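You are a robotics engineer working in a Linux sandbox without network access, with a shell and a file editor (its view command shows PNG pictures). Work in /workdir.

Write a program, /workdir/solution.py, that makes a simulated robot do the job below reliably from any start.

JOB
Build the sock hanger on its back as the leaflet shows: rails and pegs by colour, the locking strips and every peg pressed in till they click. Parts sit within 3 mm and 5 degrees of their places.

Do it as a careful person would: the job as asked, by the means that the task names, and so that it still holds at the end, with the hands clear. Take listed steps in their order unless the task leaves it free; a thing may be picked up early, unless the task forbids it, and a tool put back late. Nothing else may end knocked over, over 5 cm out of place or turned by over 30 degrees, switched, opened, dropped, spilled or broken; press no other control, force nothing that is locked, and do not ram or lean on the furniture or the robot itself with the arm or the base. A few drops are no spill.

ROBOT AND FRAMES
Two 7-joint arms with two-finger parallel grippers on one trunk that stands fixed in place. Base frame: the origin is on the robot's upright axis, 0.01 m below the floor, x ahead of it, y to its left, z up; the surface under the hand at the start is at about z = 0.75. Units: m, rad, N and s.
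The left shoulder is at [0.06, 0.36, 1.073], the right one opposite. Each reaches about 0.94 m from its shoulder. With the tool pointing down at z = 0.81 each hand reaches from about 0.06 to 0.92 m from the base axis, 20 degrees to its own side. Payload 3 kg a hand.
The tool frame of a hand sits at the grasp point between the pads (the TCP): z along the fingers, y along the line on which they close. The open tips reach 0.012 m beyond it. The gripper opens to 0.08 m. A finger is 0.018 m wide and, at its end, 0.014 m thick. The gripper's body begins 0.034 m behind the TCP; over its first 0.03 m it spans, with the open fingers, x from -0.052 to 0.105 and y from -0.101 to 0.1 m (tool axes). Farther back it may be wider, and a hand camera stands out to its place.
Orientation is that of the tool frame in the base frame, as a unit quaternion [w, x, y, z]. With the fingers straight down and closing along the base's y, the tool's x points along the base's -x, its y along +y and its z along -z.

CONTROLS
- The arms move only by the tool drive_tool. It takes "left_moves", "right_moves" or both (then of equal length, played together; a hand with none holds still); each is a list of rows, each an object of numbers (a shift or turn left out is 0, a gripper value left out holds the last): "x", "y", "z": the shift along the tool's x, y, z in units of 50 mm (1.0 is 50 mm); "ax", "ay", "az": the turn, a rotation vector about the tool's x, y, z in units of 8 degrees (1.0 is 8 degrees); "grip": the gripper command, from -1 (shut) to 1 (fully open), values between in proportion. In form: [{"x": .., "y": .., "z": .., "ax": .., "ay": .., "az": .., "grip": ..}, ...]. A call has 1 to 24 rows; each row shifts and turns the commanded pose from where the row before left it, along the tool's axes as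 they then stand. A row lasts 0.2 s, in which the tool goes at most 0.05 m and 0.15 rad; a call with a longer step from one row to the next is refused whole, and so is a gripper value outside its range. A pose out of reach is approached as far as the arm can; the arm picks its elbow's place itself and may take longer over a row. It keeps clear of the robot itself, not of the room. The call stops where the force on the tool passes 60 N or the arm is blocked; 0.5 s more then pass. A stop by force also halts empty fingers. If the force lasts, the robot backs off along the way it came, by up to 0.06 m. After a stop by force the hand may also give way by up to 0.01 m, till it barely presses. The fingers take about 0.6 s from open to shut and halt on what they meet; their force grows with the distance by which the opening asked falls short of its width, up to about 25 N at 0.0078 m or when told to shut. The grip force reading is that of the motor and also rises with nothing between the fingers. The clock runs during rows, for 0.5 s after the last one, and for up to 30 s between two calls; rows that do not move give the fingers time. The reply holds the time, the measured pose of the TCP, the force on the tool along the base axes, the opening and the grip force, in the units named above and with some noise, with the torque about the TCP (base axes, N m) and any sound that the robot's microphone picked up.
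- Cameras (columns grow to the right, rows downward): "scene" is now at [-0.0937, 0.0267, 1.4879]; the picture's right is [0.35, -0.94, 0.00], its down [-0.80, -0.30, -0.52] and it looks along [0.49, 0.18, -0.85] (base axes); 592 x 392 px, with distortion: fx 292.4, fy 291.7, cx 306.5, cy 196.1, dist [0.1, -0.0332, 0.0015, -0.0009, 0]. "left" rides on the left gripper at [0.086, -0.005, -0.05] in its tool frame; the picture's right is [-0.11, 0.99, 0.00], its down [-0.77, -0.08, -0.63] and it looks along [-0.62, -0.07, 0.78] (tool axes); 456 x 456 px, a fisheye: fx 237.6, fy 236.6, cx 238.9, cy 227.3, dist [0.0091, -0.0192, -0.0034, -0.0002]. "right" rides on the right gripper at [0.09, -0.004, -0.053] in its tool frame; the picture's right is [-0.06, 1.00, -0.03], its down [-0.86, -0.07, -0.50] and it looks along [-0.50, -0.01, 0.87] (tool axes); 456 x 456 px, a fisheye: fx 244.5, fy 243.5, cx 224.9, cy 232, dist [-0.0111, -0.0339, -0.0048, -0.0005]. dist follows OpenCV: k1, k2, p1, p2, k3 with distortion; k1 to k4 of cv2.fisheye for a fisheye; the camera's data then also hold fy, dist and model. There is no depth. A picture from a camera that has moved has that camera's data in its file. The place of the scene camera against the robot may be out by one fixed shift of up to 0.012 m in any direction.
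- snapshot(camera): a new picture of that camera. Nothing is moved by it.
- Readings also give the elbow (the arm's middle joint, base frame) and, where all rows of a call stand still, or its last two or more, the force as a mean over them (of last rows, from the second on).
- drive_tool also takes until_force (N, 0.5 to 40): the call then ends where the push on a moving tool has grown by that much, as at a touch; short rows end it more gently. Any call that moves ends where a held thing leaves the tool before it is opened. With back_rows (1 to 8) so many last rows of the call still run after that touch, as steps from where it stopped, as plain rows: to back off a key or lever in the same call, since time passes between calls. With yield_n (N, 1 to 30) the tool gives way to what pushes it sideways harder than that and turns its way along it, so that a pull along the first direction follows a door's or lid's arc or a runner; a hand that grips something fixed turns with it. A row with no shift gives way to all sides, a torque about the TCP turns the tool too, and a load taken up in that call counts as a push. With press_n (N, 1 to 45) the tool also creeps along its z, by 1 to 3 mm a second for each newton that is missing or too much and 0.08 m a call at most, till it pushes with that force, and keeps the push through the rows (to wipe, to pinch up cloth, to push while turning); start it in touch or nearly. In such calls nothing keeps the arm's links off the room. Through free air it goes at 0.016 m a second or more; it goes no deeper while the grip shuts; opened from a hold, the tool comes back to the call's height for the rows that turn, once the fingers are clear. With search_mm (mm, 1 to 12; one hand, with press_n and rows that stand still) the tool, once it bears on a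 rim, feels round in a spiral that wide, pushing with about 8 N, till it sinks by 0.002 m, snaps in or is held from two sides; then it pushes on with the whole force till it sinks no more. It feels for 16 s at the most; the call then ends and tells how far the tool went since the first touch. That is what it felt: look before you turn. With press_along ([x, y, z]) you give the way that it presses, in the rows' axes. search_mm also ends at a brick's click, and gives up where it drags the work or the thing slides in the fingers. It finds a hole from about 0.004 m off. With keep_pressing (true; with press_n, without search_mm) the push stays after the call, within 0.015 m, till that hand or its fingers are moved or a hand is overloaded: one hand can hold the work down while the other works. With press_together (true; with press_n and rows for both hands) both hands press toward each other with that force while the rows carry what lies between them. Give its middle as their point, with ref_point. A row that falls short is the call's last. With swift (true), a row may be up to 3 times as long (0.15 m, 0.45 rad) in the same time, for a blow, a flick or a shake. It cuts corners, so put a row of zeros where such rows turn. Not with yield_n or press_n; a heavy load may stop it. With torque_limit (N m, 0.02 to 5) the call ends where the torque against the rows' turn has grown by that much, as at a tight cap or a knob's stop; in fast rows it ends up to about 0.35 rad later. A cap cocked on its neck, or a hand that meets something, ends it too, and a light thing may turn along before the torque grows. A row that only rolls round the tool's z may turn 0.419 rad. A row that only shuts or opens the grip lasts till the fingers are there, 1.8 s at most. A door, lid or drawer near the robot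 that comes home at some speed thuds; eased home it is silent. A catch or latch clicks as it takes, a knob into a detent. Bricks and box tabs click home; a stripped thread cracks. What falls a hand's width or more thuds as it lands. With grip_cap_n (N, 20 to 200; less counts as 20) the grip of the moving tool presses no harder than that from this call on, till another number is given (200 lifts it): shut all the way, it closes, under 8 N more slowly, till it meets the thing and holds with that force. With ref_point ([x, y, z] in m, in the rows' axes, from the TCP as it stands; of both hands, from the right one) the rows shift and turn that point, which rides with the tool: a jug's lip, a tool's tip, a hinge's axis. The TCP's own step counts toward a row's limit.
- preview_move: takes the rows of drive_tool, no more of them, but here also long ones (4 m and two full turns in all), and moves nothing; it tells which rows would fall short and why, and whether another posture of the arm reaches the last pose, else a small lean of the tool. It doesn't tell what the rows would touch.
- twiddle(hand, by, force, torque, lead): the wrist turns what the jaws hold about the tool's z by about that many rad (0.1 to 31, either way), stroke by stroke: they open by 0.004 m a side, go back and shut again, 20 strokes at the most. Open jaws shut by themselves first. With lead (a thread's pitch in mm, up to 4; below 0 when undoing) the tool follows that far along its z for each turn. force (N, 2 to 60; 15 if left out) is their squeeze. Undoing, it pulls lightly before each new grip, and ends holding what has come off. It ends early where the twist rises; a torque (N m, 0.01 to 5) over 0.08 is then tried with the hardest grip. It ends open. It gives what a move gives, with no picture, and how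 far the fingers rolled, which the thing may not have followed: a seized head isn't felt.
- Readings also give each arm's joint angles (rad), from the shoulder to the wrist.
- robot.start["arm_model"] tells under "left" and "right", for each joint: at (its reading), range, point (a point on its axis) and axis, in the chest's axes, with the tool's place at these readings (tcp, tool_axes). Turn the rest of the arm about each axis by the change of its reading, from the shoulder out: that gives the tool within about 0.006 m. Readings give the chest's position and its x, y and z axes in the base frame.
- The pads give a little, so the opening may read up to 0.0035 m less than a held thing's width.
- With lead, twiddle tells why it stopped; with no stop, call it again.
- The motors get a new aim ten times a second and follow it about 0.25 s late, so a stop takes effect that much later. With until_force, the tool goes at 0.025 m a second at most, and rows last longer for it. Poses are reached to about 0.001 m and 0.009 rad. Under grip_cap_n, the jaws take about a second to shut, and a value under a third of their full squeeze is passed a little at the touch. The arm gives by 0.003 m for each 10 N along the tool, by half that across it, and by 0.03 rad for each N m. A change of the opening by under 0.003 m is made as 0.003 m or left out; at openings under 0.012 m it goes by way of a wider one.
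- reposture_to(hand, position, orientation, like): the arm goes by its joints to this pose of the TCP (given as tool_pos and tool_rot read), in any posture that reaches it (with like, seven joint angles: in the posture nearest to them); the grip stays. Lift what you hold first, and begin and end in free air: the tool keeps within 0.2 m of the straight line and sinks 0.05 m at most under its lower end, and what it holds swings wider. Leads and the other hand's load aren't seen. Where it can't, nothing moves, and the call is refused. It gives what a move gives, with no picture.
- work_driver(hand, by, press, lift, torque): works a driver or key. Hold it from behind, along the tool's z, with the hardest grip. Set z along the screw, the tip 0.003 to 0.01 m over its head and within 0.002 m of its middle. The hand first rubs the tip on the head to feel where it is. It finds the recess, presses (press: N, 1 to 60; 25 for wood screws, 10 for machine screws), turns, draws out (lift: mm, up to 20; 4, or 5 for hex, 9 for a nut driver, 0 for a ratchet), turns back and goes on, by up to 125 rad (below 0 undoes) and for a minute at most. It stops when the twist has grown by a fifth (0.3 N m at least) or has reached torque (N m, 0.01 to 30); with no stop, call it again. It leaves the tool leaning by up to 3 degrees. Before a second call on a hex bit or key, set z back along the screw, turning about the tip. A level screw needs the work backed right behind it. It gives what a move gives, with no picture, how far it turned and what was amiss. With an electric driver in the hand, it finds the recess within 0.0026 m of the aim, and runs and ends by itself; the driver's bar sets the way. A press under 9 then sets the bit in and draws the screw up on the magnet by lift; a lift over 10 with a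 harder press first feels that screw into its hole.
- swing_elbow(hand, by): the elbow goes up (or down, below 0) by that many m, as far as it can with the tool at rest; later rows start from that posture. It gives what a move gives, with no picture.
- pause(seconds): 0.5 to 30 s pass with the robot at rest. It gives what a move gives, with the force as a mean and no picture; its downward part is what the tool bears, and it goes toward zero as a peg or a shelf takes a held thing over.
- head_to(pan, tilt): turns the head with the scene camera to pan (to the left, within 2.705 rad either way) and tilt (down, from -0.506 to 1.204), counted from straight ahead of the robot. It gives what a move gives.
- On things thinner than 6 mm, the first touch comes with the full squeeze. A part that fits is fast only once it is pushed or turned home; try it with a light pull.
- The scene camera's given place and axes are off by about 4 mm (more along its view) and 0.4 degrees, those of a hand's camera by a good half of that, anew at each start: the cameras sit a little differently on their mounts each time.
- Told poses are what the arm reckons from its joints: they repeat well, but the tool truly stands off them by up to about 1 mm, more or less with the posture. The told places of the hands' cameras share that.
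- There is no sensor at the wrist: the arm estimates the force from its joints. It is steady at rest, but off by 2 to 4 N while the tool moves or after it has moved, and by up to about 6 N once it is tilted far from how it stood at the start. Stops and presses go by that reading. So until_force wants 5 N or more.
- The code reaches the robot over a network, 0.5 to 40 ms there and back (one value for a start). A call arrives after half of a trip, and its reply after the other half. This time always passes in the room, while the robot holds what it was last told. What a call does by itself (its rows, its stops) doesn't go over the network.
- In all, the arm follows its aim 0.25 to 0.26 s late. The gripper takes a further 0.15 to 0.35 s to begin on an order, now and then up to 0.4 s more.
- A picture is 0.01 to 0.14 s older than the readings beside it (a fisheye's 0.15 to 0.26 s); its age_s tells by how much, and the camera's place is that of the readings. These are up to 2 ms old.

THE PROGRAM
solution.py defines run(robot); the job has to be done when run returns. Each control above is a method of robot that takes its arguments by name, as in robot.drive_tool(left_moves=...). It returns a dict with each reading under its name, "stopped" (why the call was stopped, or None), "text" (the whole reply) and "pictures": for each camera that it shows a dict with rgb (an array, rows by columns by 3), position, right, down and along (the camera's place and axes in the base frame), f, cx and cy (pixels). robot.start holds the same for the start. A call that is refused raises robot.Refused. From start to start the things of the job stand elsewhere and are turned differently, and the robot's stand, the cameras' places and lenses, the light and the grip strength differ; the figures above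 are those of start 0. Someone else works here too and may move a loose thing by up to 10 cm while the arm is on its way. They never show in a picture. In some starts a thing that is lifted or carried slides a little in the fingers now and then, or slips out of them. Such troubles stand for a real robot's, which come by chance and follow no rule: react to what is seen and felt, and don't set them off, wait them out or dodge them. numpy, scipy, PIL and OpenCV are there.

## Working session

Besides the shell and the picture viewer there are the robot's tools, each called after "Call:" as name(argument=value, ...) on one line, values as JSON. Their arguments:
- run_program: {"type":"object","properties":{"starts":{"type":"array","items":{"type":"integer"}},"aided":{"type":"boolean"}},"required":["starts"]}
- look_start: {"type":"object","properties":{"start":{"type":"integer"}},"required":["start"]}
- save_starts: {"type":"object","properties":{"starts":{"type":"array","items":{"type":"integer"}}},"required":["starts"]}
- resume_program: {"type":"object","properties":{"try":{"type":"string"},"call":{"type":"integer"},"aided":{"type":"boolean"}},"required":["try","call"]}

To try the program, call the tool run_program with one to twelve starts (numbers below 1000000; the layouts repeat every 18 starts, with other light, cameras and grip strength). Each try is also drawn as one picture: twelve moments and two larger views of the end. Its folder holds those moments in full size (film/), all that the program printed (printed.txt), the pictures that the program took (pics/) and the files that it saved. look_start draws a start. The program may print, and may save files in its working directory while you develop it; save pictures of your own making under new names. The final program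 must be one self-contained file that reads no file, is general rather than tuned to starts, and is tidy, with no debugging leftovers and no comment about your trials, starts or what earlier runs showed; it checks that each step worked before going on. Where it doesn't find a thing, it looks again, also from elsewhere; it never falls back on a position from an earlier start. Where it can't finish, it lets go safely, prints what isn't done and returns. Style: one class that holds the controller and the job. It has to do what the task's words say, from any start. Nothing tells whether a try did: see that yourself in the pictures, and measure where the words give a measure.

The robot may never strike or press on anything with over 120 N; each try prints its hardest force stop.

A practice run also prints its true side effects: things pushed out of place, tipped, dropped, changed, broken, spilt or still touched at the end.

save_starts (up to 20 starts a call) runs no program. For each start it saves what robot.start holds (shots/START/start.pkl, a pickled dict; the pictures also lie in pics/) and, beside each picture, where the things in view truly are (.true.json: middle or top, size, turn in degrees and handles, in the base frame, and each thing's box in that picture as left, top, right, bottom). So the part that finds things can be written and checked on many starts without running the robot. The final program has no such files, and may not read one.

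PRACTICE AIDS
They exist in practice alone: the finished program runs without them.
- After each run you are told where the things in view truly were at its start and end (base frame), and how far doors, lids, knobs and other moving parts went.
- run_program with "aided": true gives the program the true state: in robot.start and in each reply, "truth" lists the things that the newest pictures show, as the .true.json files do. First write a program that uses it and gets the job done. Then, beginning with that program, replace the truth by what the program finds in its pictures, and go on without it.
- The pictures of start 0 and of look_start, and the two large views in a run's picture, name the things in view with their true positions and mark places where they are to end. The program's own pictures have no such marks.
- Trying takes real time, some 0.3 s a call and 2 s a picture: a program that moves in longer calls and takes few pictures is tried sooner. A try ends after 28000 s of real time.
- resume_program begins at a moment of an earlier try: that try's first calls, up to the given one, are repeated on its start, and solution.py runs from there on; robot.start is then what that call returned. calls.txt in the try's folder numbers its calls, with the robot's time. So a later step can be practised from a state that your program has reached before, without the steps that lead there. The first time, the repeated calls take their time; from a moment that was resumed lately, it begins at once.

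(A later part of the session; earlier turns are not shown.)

```bash
cd /workdir && ls && wc -l src/*.py dev/* && cat src/a_geometry.py && cat src/c_reach.py
```

```text
dev
pics
runs
shots
solution.py
src
start0
tmp
   309 src/a_geometry.py
   269 src/b_vision.py
    64 src/c_reach.py
   727 src/d_job.py
   108 dev/base.py
    92 dev/dims.py
     9 dev/ed.py
    37 dev/ex1.py
    77 dev/ex2.py
    39 dev/ex3.py
    11 dev/gs.py
    18 dev/hs.py
     5 dev/mk.sh
    28 dev/shapefit.py
    10 dev/sheet.py
     8 dev/show.py
    14 dev/sw.py
    18 dev/tr.py
     3 dev/tr.sh
    26 dev/util.py
    43 dev/vt.py
    69 dev/wrap.py
    41 dev/x_first.py
    76 dev/x_log.py
    31 dev/x_probe.py
    26 dev/x_survey.py
  2158 total
"""Builds the sock hanger: rails, then locking strips, then the pegs colour by colour.

Every thing is found by matching its outline in a top-down map of the pictures, and measured by
fitting the edges of its model. A held part and its seat are measured in one and the same picture.

Poses are 4 x 4 matrices in the base frame. A hand's frame sits at the TCP, with z toward the
wrist, y along the closing line and x away from the camera. A part's frame has z up from its
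underside and y across the two faces by which it is gripped. Sizes are those of a kit of scale 1.
"""
from itertools import product
from types import SimpleNamespace as Record

import cv2
import numpy as np
from numpy.linalg import inv, norm
from scipy.ndimage import gaussian_filter1d
from scipy.spatial.transform import Rotation

MM = 0.001
DEG = np.pi / 180

COLOURS = ("blue", "yellow", "green", "pink")  # in the order of the leaflet's steps
HUES = {  # middle and half width in degrees, least saturation
    "blue": (215, 28, 0.36), "yellow": (55, 14, 0.36), "green": (122, 42, 0.23),
    "pink": (334, 30, 0.14), "orange": (27, 15, 0.46), "wood": (33, 14, 0.22),
}

FRAME_HALF = (100 * MM, 140 * MM)
FRAME_TOP = 22 * MM
BEAM_X = 90 * MM
STUD_Y, STUD_HEIGHT = 72 * MM, 7 * MM
SLOT_Y = (108 * MM, 36 * MM, -36 * MM, -108 * MM)
SLOT_FLOOR = 8 * MM
RAIL = (186 * MM, 16 * MM, 13.6 * MM)
STRIP = (260 * MM, 20 * MM, 11.6 * MM)
HOLE_X = (52 * MM, 0.0, -52 * MM)
BLOCK = (160 * MM, 200 * MM, 16.3 * MM)
BLOCK_HOLES = tuple(product((-55 * MM, 0.0, 55 * MM), (-75 * MM, -25 * MM, 25 * MM, 75 * MM)))
PEG = (20.4 * MM, 12 * MM, 71.2 * MM)
PEG_FLANK = np.array([(10.2, 15), (7.65, 43), (7.95, 58), (4, 71.2)]) * MM  # x and z
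PEG_FOOT = np.array([(2.2, 0, 0), (7.5, 0, 9), (10.2, 0, 15)]) * MM  # corners of stem, collar and flank
STEM = 9 * MM
LEAFLET_WIDTH, LEAFLET_HEIGHT, LEAFLET_LEAN = 420 * MM, 297 * MM, 30 * DEG
TIN = (210 * MM, 210 * MM, 110 * MM)


# ---------------------------------------------------------------- poses

def shift(x=0.0, y=0.0, z=0.0):
    pose = np.eye(4)
    pose[:3, 3] = x, y, z
    return pose


def turn(x=0.0, y=0.0, z=0.0):
    pose = np.eye(4)
    pose[:3, :3] = cv2.Rodrigues(np.array([x, y, z], float))[0]
    return pose


def twist(six):
    return shift(*six[:3]) @ turn(*six[3:6])


def untwist(pose):
    return np.r_[pose[:3, 3], Rotation.from_matrix(pose[:3, :3]).as_rotvec()]


def carry(pose, points):
    return np.asarray(points, float) @ pose[:3, :3].T + pose[:3, 3]


def wrap(angle, period=2 * np.pi):
    return (angle + period / 2) % period - period / 2


def heading(pose):
    return np.arctan2(pose[1, 0] - pose[0, 1], pose[0, 0] + pose[1, 1])


def tilt(pose):
    return np.arccos(np.clip(pose[2, 2], -1, 1))


def level(x, y, z, yaw):
    return shift(x, y, z) @ turn(z=yaw)


def raised(pose, by):
    return shift(z=by) @ pose


def at_height(pose, z):
    return raised(pose, z - pose[2, 3])


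def apart(first, second):
    """The distance and the angle between two poses."""
    six = untwist(inv(first) @ second)
    return norm(six[:3]), norm(six[3:])


def unit(vectors):
    return vectors / (norm(vectors, axis=-1, keepdims=True) + 1e-12)


def spread(x, y, z, about_x, about_y, about_z):
    """How far a pose may be off along and about its own axes, given in mm and degrees."""
    return np.array([x * MM, y * MM, z * MM, about_x * DEG, about_y * DEG, about_z * DEG])


HALF_TURN = turn(z=np.pi)
TOOL_TO_HAND = turn(y=np.pi)


# ---------------------------------------------------------------- shapes
# A shape has boxes (lowest and highest corner), which hide what is behind them, a skin of points
# that the hands keep clear of, and edge samples.
# A sample has seven rows: point, tangent, normal and extent of either face, and (cue, 0, 0).

BY_COLOUR, BY_SHADE = 0, 1


def edge(start, end, face, other=None, cue=BY_COLOUR, step=3 * MM):
    start, end = np.array(start, float), np.array(end, float)
    length = norm(end - start)
    along = (end - start) / length
    other = other or (-np.array(face[0]), face[1])
    margin = min(2 * MM, length / 4)
    count = int(np.clip(length / step, 5, 40))
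    return [[start + along * s, along, *face, *other, (cue, 0, 0)]
            for s in np.linspace(margin, length - margin, count)]


def ring(x, y, z, radius, cue, outward=2.5 * MM):
    samples = []
    for angle in np.arange(0, 360, 15) * DEG:
        out = np.array([np.cos(angle), np.sin(angle), 0])
        samples.append([(x, y, z) + out * radius, (-out[1], out[0], 0), (0, 0, 1), out * outward,
                        (0, 0, -1), out * outward, (cue, 0, 0)])
    return samples


def prism(outline, low, high, breadth, cue=BY_COLOUR, rims=(0, 1), skip=(), step=3 * MM):
    """The edges of an upright prism with a counter-clockwise outline."""
    corners = np.c_[np.array(outline, float), np.zeros(len(outline))]
    sides = np.roll(corners, -1, 0) - corners
    normals = unit(np.cross(sides, (0, 0, 1)))
    samples = []
    for i, (corner, side, normal) in enumerate(zip(corners, sides, normals)):
        for rim in () if i in skip else rims:
            up = np.array([0, 0, 2 * rim - 1.0])
            start = corner + (0, 0, (low, high)[rim])
            samples += edge(start, start + side, (up, -normal * breadth),
                            (normal, -up * (high - low)), cue, step=step)
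        if len(rims) == 2:
            samples += edge(corner + (0, 0, low), corner + (0, 0, high), (normal, side),
                            (normals[i - 1], -sides[i - 1]), cue, step=step)
    return samples


def rectangle(half_x, half_y, x=0.0, y=0.0):
    return [(x + i * half_x, y + j * half_y) for i, j in ((1, -1), (1, 1), (-1, 1), (-1, -1))]


def box(half_x, half_y, low, high, x=0.0, y=0.0):
    return (x - half_x, y - half_y, low), (x + half_x, y + half_y, high)


def box_corners(boxes):
    return np.array([corner for limits in boxes for corner in product(*limits.T)])


def box_tops(boxes, step=6 * MM):
    """Points spread over the top faces of the boxes."""
    points = []
    for low, high in boxes:
        xs, ys = (np.linspace(low[i], high[i], 2 + int((high[i] - low[i]) / step)) for i in (0, 1))
        points += product(xs, ys, [high[2]])
    return np.array(points)


def shape_of(samples, boxes, size, skin=None):
    boxes, skin = np.array(boxes, float), box_tops(boxes) if skin is None else skin
    return Record(edges=np.array(samples, float), boxes=boxes, size=np.array(size), skin=skin,
                  hull=np.r_[skin, box_corners(boxes)], side=np.eye(4), righted=None)


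def moved_edges(pose, samples):
    samples = np.array(samples, float)
    samples[:, :6] = samples[:, :6] @ pose[:3, :3].T
    samples[:, 0] += pose[:3, 3]
    return samples


def slab_shape(size, rings):
    half = size[0] / 2, size[1] / 2
    samples = prism(rectangle(*half), 0, size[2], min(size[1], 20 * MM))
    for x, y, radius, cue in rings:
        samples += ring(x, y, size[2], radius, cue)
    return shape_of(samples, [box(*half, 0, size[2])], size)


def frame_shape():
    (outer, end), inner, back, half = FRAME_HALF, 80 * MM, 93.6 * MM, 8.6 * MM
    beam = [(inner, -end), (outer, -end), (outer, end), (inner, end)]
    for y in SLOT_Y:
        beam += [(inner, y + half), (back, y + half), (back, y - half), (inner, y - half)]
    samples = prism(rectangle(9 * MM, 128 * MM), 0, 6 * MM, 18 * MM, rims=(1,), skip=(1, 3))
    boxes = [box(9 * MM, 128 * MM, 0, 6 * MM)]
    for side in (1, -1):
        samples += prism(side * np.array(beam), 0, FRAME_TOP, 10 * MM, rims=(1,))
        samples += prism(rectangle(inner, 6 * MM, y=side * 134 * MM), 0, 12 * MM, 12 * MM,
                         rims=(1,), skip=(0, 2))
        for y in SLOT_Y:
            border = y + side * 12 * MM
            samples += edge((-7 * MM, border, 6 * MM), (7 * MM, border, 6 * MM),
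                            ((0, 0, 1), (0, side * 6 * MM, 0)))
        boxes += [box(10 * MM, end, 0, FRAME_TOP, x=side * BEAM_X),
                  box(inner, 6 * MM, 0, 12 * MM, y=side * 134 * MM)]
        boxes += [box(3 * MM, 3 * MM, FRAME_TOP, FRAME_TOP + STUD_HEIGHT, side * BEAM_X, y)
                  for y in (STUD_Y, -STUD_Y)]
    return shape_of(samples, boxes, (2 * outer, 2 * end, FRAME_TOP))


def peg_shape():
    outline, half = np.r_[PEG_FLANK, PEG_FLANK[::-1] * (-1, 1)], PEG[1] / 2
    body = prism(outline, -half, half, 5 * MM, skip=(len(outline) - 1,), step=1.5 * MM)
    stem = prism(rectangle(2.2 * MM, 2.2 * MM), 0, STEM, 4 * MM)
    boxes = [box(9.5 * MM, half, STEM, 36 * MM), box(8 * MM, half, 36 * MM, 62 * MM),
             box(6 * MM, half, 62 * MM, PEG[2]), box(2.5 * MM, 2.5 * MM, 0, STEM)]
    return shape_of([*moved_edges(turn(x=np.pi / 2), body), *(row for row in stem if row[0][2] < STEM)], boxes, PEG)


def leaflet_shape():
    """The sheet leans back from its foot line, which runs along y."""
    half = LEAFLET_HEIGHT / 2, LEAFLET_WIDTH / 2
    stand = shift(z=4.5 * MM) @ turn(y=LEAFLET_LEAN - np.pi / 2) @ shift(x=half[0])
    samples = moved_edges(stand, prism(rectangle(*half), -0.01 * MM, 0, 20 * MM, rims=(1,)))
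    return shape_of(samples, [box(20 * MM, half[1], 0, 5 * MM, x=20 * MM)], (0, LEAFLET_WIDTH, 0),
                    carry(stand, box_tops([box(*half, 0, 0)], 9 * MM)))


def lying_shape(shape, quarters, righted):
    """The shape in a frame that has x along it and z up from the face on which it lies.

    `side` is that frame within the shape's own, `righted` the shape a quarter turn nearer to upright.
    """
    side = turn(y=-np.pi / 2 * (shape.size[2] > shape.size[0])) @ turn(x=quarters * np.pi / 2)
    size = abs(shape.size @ side[:3, :3])
    side = shift(z=shape.size[2] / 2) @ side @ shift(z=-size[2] / 2)
    lying = shape_of(moved_edges(inv(side), shape.edges), np.sort(carry(inv(side), shape.boxes), axis=1), size)
    lying.side, lying.righted = side, righted
    return lying


def ways_to_lie(kind):
    shape = SHAPES[kind]
    if kind == "peg":
        return [lying_shape(shape, quarters, shape) for quarters in (0, 1)]
    sides = [lying_shape(shape, quarters, shape) for quarters in (1, -1)]
    return [shape, *sides, lying_shape(shape, 2, sides[0])]


def hand_boxes(gap):
    """Four boxes round the gripper's body, its camera and the wrist, then six round the fingers."""
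    boxes = [box(24 * MM, 102 * MM, 34 * MM, 50 * MM), box(32 * MM, 104 * MM, 50 * MM, 130 * MM),
             box(79 * MM, 22 * MM, 34 * MM, 70 * MM, x=-26 * MM), box(50 * MM, 50 * MM, 130 * MM, 270 * MM)]
    for side in (1, -1):
        for thick, low, high in ((14, -12, 8), (20, 8, 15), (27, 15, 34)):
            boxes.append(box(10 * MM, thick * MM / 2, low * MM, high * MM,
                             y=side * (gap + thick * MM) / 2))
    return np.array(boxes)


SHAPES = {
    "frame": frame_shape(),
    "rail": slab_shape(RAIL, [(x, 0, 3.2 * MM, BY_SHADE) for x in HOLE_X]),
    "strip": slab_shape(STRIP, [(x, 0, 5 * MM, BY_COLOUR) for x in (STUD_Y, -STUD_Y)]),
    "block": slab_shape(BLOCK, []),
    "peg": peg_shape(),
    "leaflet": leaflet_shape(),
    "tin": shape_of([], [box(TIN[0] * x, TIN[1] * y, 0, TIN[2]) for x, y in ((0.5, 0.2), (0.38, 0.38), (0.2, 0.5))], TIN),
}
LYING = {kind: ways_to_lie(kind) for kind in ("rail", "strip", "peg")}


def thing_of(kind, colour, number=""):
    """A thing on the table. Its base is the frame or the block, if it sits in one of them."""
    return Record(name=f"{colour} {kind} {number}".strip(), kind=kind, colour=colour, shape=SHAPES[kind],
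                  pose=None, base=None, seat=None, done=False)


def hidden(eye, points, pose, boxes, slack=2 * MM):
    """Which points lie behind one of the boxes, seen from the eye. A box round the eye hides nothing."""
    back = inv(pose)
    eye = carry(back, eye)
    rays = carry(back, points) - eye + 1e-9
    first, second = ((boxes[:, None, i] - eye) / rays for i in (0, 1))
    enter, leave = np.minimum(first, second).max(2), np.maximum(first, second).min(2)
    return ((enter < leave) & (enter > 0) & (enter < 1 - slack / norm(rays, axis=1))).any(0)


def box_distance(points, pose, boxes):
    """The least distance from the points to each box, below zero where a point is inside."""
    local = carry(inv(pose), points)[:, None]
    beyond = np.maximum(boxes[:, 0] - local, local - boxes[:, 1])
    distance = norm(np.maximum(beyond, 0), axis=2) + np.minimum(beyond.max(2), 0)
    return distance.min(0, initial=1.0)


# ---------------------------------------------------------------- the arms

HANDS = ("left", "right")
SIDE = {"left": 1, "right": -1}
ROW_KEYS, ROW_UNITS = ("x", "y", "z", "ax", "ay", "az"), spread(50, 50, 50, 8, 8, 8)
FULLY_OPEN = 80 * MM
SHORTEST_SPAN, LONGEST_SPAN = 0.2126, 0.7194


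def shoulder(hand):
    return np.array([0.06, 0.36 * SIDE[hand], 1.073])


def bearing(hand, pose):
    x, y, _ = pose[:3, 3] - shoulder(hand)
    return np.arctan2(y, x)


def wrist_span(hand, pose):
    """The distance from the shoulder to the wrist with the hand at this pose."""
    x, y, z = carry(inv(pose), shoulder(hand))
    return np.hypot(np.hypot(x, y) - 0.088, z - 0.207)


def wrist_roll(hand, pose):
    """About how far the last joint stands from the middle of its range."""
    return wrap(heading(pose) - bearing(hand, pose) + SIDE[hand] * 45 * DEG)


def reach_margin(hand, pose):
    span = wrist_span(hand, pose)
    return min(LONGEST_SPAN - span, span - SHORTEST_SPAN, 0.1 * (2.55 - abs(wrist_roll(hand, pose))))


def within_reach(hand, pose, margin=3 * MM):
    """The pose, shifted toward or away from the shoulder as far as the arm needs."""
    outward = np.array([np.cos(bearing(hand, pose)), np.sin(bearing(hand, pose))])
    for _ in range(6):
        span = wrist_span(hand, pose)
        pose = shift(*outward * (np.clip(span, SHORTEST_SPAN + margin, LONGEST_SPAN - margin) - span)) @ pose
    return pose


def straight(start, end, stride):
    """The poses after start on the straight way to end, each within one row of the last."""
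    six = untwist(inv(start) @ end)
    count = int(max(norm(six[:3]) / stride, norm(six[3:]) / 0.14)) + 1
    return [start @ twist(six * (i + 1) / count) for i in range(count)]


def sweep(hand, start, end):
    """Poses from start to end that turn the hand the way round that its wrist allows."""
    angle = (wrist_roll(hand, end) - wrist_roll(hand, start)) + (bearing(hand, end) - bearing(hand, start))
    first, last = (np.r_[pose[:3, 3], untwist(pose @ turn(z=-heading(pose)))[3:]] for pose in (start, end))
    count = int(max(norm((last - first)[:3]) / 0.04, (abs(angle) + norm((last - first)[3:])) / 0.135)) + 2
    return [twist(first + (last - first) * s) @ turn(z=heading(start) + angle * s)
            for s in np.linspace(0, 1, count)]


def run_in(goal):
    """The last two poses of a way. The arm rounds off small steps, so the last one is kept large."""
    return [raised(goal, 5 * MM) @ turn(x=1.5 * DEG), goal]
```

```bash
cd /workdir && cat src/b_vision.py | head -520
```

```text
# ---------------------------------------------------------------- pictures

def camera_pose(picture):
    """The camera's pose as the robot tells it."""
    left, _, right = np.linalg.svd(np.array([picture[k] for k in ("right", "down", "along")], float).T)
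    pose = shift(*picture["position"])
    pose[:3, :3] = left @ right
    return pose


def balanced(rgb):
    """The picture with its colour cast removed, going by the dark grey table top."""
    rgb = rgb.astype(np.float32)
    coarse = cv2.blur(rgb, (7, 7))[::4, ::4].reshape(-1, 3)
    top = coarse.max(1)
    grey = coarse[(top > 25) & (top < 125) & (top - coarse.min(1) < 0.3 * top)]
    if len(grey) < 200:
        return rgb
    return rgb / np.median(grey / grey.mean(1, keepdims=True), axis=0)


def view_of(picture, pose, hand=None, gap=0.0):
    rgb = balanced(np.asarray(picture["rgb"]))
    return Record(
        rgb=rgb, hsv=cv2.cvtColor(cv2.GaussianBlur(rgb, (0, 0), 0.7) / 255, cv2.COLOR_RGB2HSV),
        focal=np.array([picture["f"], picture.get("fy", picture["f"])], float),
        centre=np.array([picture["cx"], picture["cy"]], float),
        dist=np.r_[picture.get("dist", ()), np.zeros(5)], fisheye=picture.get("model") == "fisheye",
        pose=pose, hand=hand, gap=gap, masks={})


def lens(view, local):
    """The pixels of points given in the camera's frame."""
    k = view.dist
    if view.fisheye:
        radius = norm(local[:, :2], axis=1) + 1e-12
        angle = np.minimum(np.arctan2(radius, local[:, 2]), 1.35)
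        bent = angle * np.polyval([k[3], k[2], k[1], k[0], 1], angle ** 2)
        return local[:, :2] * (bent / radius)[:, None] * view.focal + view.centre
    x, y = np.clip(local[:, :2] / np.maximum(local[:, 2:], 1e-6), -1.6, 1.6).T
    square = x * x + y * y
    gain = np.polyval([k[4], k[1], k[0], 1], square)
    return np.c_[x * gain + 2 * k[2] * x * y + k[3] * (square + 2 * x * x),
                 y * gain + 2 * k[3] * x * y + k[2] * (square + 2 * y * y)] * view.focal + view.centre


def project(view, points):
    return lens(view, carry(inv(view.pose), points))


def in_sight(view, points, solids=()):
    """Which points are inside the picture and behind neither the hand nor one of the solids."""
    local = carry(inv(view.pose), points)
    pixels = lens(view, local)
    seen = ((pixels > 4) & (pixels < np.array(view.rgb.shape[1::-1]) - 5)).all(1)
    seen &= unit(local)[:, 2] > np.cos(58 * DEG)
    if view.hand is not None:
        solids = [(view.hand, hand_boxes(view.gap)), *solids]
    for pose, boxes in solids:
        seen[seen] = ~hidden(view.pose[:3, 3], points[seen], pose, boxes)
    return seen


def sample(image, pixels, smooth=cv2.INTER_LINEAR):
    pixels = np.asarray(pixels, np.float32)
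    if pixels.ndim == 2:
        return sample(image, pixels[None], smooth)[0]
    return cv2.remap(image, pixels[..., 0], pixels[..., 1], smooth, borderMode=cv2.BORDER_REPLICATE)


def ramp(values, middle, width):
    return np.clip((values - middle) / width + 0.5, 0, 1)


def mask(view, colour):
    """How well each pixel has this colour, from 0 to 1."""
    if colour not in view.masks:
        hue, saturation, value = cv2.split(view.hsv)
        if colour == "white":
            result = ramp(value * (1 - saturation), 0.52, 0.4) * ramp(-saturation, -0.3, 0.2)
        elif colour == "table":
            result = ramp(-value, -0.47, 0.1) * ramp(-saturation * value, -0.07, 0.04)
        else:
            middle, half, least = HUES[colour]
            result = (ramp(-abs(wrap(hue - middle, 360)), -half, 8) * ramp(saturation, least, 0.14)
                      * ramp(saturation * value, 0.06, 0.05))
        view.masks[colour] = result.astype(np.float32)
    return view.masks[colour]


def blank_out(view, colour, points):
    """Leaves it open whether the part of the picture that the points span has this colour."""
    pixels = project(view, points[carry(inv(view.pose), points)[:, 2] > 0])
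    if len(pixels) > 2:
        outline = [cv2.convexHull(np.int32(pixels))]
        cv2.polylines(cv2.fillPoly(mask(view, colour), outline, 0.5), outline, True, 0.5, 5)


# ---------------------------------------------------------------- finding things

CELL = 3 * MM
MAP_X, MAP_Y = np.arange(0.1, 1.1, CELL), np.arange(-0.8, 1.1, CELL)


def top_map(views, colours, z, solids=(), neutral=()):
    """A map of the plane at height z: 1 where it has one of the colours, -1 where not.

    It is 0 where the plane is unseen or has a neutral colour.
    """
    grid = np.stack([*np.meshgrid(MAP_X, MAP_Y, indexing="ij"), np.full((len(MAP_X), len(MAP_Y)), z)], -1)
    points = grid.reshape(-1, 3)
    total, weights = 0.0, 1e-6
    for view in views:
        image, blank = (np.minimum(sum(mask(view, colour) for colour in some), 1) for some in (colours, neutral))
        weight = in_sight(view, points, solids) / norm(points - view.pose[:3, 3], axis=1) ** 4
        weight = weight.reshape(grid.shape[:2])
        total += weight * sample(np.float32((2 * image - 1) * (1 - blank)), project(view, points).reshape(*weight.shape, 2))
        weights += weight
    return (total / weights).astype(np.float32)


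def footprint(boxes, yaw, half, grow=0.0):
    """The turned boxes from above, as a square piece of map round their origin."""
    image = np.zeros((2 * half + 1, 2 * half + 1), np.uint8)
    for low, high in boxes:
        outline = np.array(rectangle(*((high - low)[:2] / 2 + grow - CELL / 2), *(high + low)[:2] / 2))
        cells = outline @ turn(z=yaw)[:2, :2].T / CELL + half
        cv2.fillConvexPoly(image, np.int32(np.round(cells[:, ::-1] * 16)), 1, shift=4)
    return image.astype(np.float32)


def matches(chart, boxes, count, upright=False):
    """The best places (score, x, y, yaw) where the map shows the boxes' footprint and nothing round it.

    An upright thing covers the map behind it too.
    """
    best, best_yaw = np.full(chart.shape, -1.0), np.zeros(chart.shape)
    half = int((norm(box_corners(boxes)[:, :2], axis=1).max() + 0.05) / CELL)
    outer = boxes - [(0, 0, 0), (30 * MM * upright, 0, 0)]
    for yaw in np.arange(-90, 90, 2.5) * DEG / (1 + upright):
        inside = footprint(boxes, yaw, half)
        around = np.maximum(footprint(outer, yaw, half, 18 * MM * (1 + upright))
                            - footprint(boxes, yaw, half, 6 * MM), 0)
        score = cv2.filter2D(chart, -1, (inside / inside.sum() - around / around.sum()) / 2,
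                             borderType=cv2.BORDER_CONSTANT)
        best_yaw[score > best] = yaw
        best = np.maximum(best, score)
    found = []
    for _ in range(count):
        i, j = np.unravel_index(best.argmax(), best.shape)
        found.append((best[i, j], MAP_X[i], MAP_Y[j], best_yaw[i, j]))
        local = np.stack(np.meshgrid(MAP_X - MAP_X[i], MAP_Y - MAP_Y[j], indexing="ij"), -1)
        local = abs(local @ turn(z=best_yaw[i, j])[:2, :2])
        best[(local < box_corners(boxes)[:, :2].max(0) + 10 * MM).all(2)] = -1
    return found


# ---------------------------------------------------------------- measuring things

def usable_edges(view, edges, pose, scale, solids):
    """The samples that show as a clean step: points, pixels, inward normals and cues."""
    points = edges[:, 0] * scale
    to_camera = inv(view.pose) @ pose
    pixels = lens(view, carry(to_camera, points))
    along = lens(view, carry(to_camera, points + edges[:, 1] * MM)) - pixels
    normals = unit(np.c_[-along[:, 1], along[:, 0]])
    to_eye = inv(to_camera)[:3, 3] - points
    front = np.array([(edges[:, i] * to_eye).sum(1) > 0 for i in (2, 4)])
    width = np.array([((lens(view, carry(to_camera, points + edges[:, i] * scale)) - pixels) * normals).sum(1)
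                      for i in (3, 5)])
    front &= abs(width) > 0.3
    inward = np.where(front[0], width[0], width[1])
    keep = (front[0] != front[1]) & (abs(inward) > 2)
    keep[keep] = in_sight(view, carry(pose, points[keep]), solids)
    return points[keep], pixels[keep], (normals * np.sign(inward)[:, None])[keep], edges[keep, 6, 0]


def find_steps(view, colour, pixels, normals, cues, radius):
    """How far along each normal the picture steps into the colour, and whether it does at all."""
    pitch, span = 0.25, 7
    offsets = np.arange(-radius - 2 * span * pitch, radius + 2 * span * pitch + 1e-6, pitch)
    line = pixels[:, None] + offsets[None, :, None] * normals[:, None]
    aside = np.c_[-normals[:, 1], normals[:, 0]][:, None]
    rgb = sum(sample(view.rgb, line + k * aside, cv2.INTER_CUBIC) for k in (-1, 0, 1)) / 3
    shade = rgb.max(2)
    member = np.where(cues[:, None] == BY_SHADE, shade / (shade.max(1, keepdims=True) + 1),
                      sum(sample(mask(view, colour), line + k * aside) for k in (-1, 1)) / 2)
    slope = gaussian_filter1d(rgb, 2.5, axis=1, order=1, mode="nearest") / pitch
    rise = np.roll(member, -span, 1) - np.roll(member, 2 * span - 3, 1)
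    score = norm(slope, axis=2) * np.clip(rise, 0, 0.6) * (1 - 0.4 * (offsets / radius) ** 2)
    rows, at = np.arange(len(pixels)), np.where(abs(offsets) <= radius, score, -1).argmax(1)
    steep = (slope * unit(rgb[rows, at + span] - rgb[rows, at - span])[:, None]).sum(2)
    peak = np.where(abs(np.arange(len(offsets)) - at[:, None]) <= 5, steep, -1e9).argmax(1)
    before, top, after = (steep[rows, peak + k] for k in (-1, 0, 1))
    found = (top >= before) & (top >= after) & (top > 4) & (rise[rows, at] > 0.2)
    fine = np.clip(0.5 * (before - after) / (before - 2 * top + after - 1e-6), -1, 1)
    return offsets[peak] + pitch * fine, found


def fit(things, guess, views, scale, loose, solids=(), radii=(7, 4, 2.5, 2), camera_loose=()):
    """Fits the edges of things that move as one, from a guess at the pose of the first of them.

    The guess may be off by about `loose`. With camera_loose (six figures for the camera's mount,
    one for the scale) these are fitted too. `support` is the share of the edges that agree, for
    the motion in the plane that they confirm least. Pegs that ride along only hide things.
    """
    sigma = np.r_[loose, 0.25, camera_loose]
    state = np.zeros(14)
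    places = [np.eye(4)] + [inv(things[0].pose) @ thing.pose for thing in things[1:]]

    def misses(values, seen):
        body, mount = guess @ twist(values), twist(values[7:13])
        return np.concatenate([
            ((lens(view, carry(inv(view.pose @ mount) @ body, points * (scale + values[13])))
              - target) * normals).sum(1) - values[6] for view, points, target, normals in seen])

    for radius in radii:
        pose, size = guess @ twist(state), scale + state[13]
        own = [(pose @ place, thing.shape.boxes * size) for thing, place in zip(things, places)]
        seen, found = [], [np.zeros(0, bool)]
        for view, (i, thing) in product(views, enumerate(things)):
            if i and thing.kind == "peg":
                continue
            moved = Record(**{**vars(view), "pose": view.pose @ twist(state[7:13])})
            others = own if thing.kind == "frame" else own[:i] + own[i + 1:]
            points, pixels, normals, cues = usable_edges(moved, thing.shape.edges, own[i][0], size,
                                                         [*solids, *others])
            if len(points):
                offset, hit = find_steps(view, thing.colour, pixels, normals, cues, radius)
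                target = pixels + offset[:, None] * normals
                seen.append((view, carry(places[i], points) / size, target, normals))
                found.append(hit)
        found = np.concatenate(found)
        if found.sum() < 12:
            return Record(pose=guess, support=0.0, share=0.0, count=len(found), mount=np.eye(4), scale=scale)
        miss = misses(state, seen)
        slopes = np.array([(misses(state + 1e-3 * s * np.eye(14)[i], seen) - miss) * 1e3
                           for i, s in enumerate(sigma)]).T
        before = state[:len(sigma)] / sigma
        step = np.zeros(len(sigma))
        for tolerance in np.geomspace(radius / 2, max(0.35, radius / 8), 6):
            trust = found / (1 + ((miss + slopes @ step) / tolerance) ** 2) ** 1.5 / 0.6 ** 2
            step = -np.linalg.solve((slopes.T * trust) @ slopes + np.eye(len(sigma)),
                                    slopes.T @ (trust * miss) + before)
        state[:len(sigma)] += step * sigma
    agrees = found & (abs(miss + slopes @ step) < 0.8)
    planar = unit(slopes[:, [0, 1, 5]] / sigma[[0, 1, 5]] * (1, 1, 4 / things[0].shape.size[:2].max()))
    whole, part = planar.T @ planar, planar[agrees].T @ planar[agrees]
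    support = np.linalg.eigvals(np.linalg.solve(whole + 0.05 * np.eye(3), part)).real.min()
    return Record(pose=guess @ twist(state), support=support, share=agrees.mean(), count=len(agrees),
                  mount=twist(state[7:13]), scale=scale + state[13])


def merit(result):
    return result.share + result.support


def peg_swing(view, hold, scale):
    """Roughly the swing about the TCP that brings a held peg's tip to where the hand's camera sees it."""
    axis = project(view, carry(view.hand @ hold, np.outer(np.arange(45, -70, -0.25) * MM, (0, 0, 1))))
    hue, saturation, _ = sample(view.hsv, axis, cv2.INTER_NEAREST).T
    hue = wrap(hue - hue[0], 360)
    alike = (abs(hue - np.median(hue[:80])) < 11) & (saturation > 0.6 * np.median(saturation[:80]))
    tip, down = axis[np.cumsum(alike - 0.6).argmax()], unit(axis[-1] - axis[0])
    foot = np.r_[PEG_FOOT, PEG_FOOT * (-1, 1, 1)] * scale
    return min(np.arange(-40, 40, 0.25) * DEG, key=lambda swing: abs(
        ((project(view, carry(view.hand @ turn(y=swing) @ hold, foot)) - tip) @ down).max()))
```

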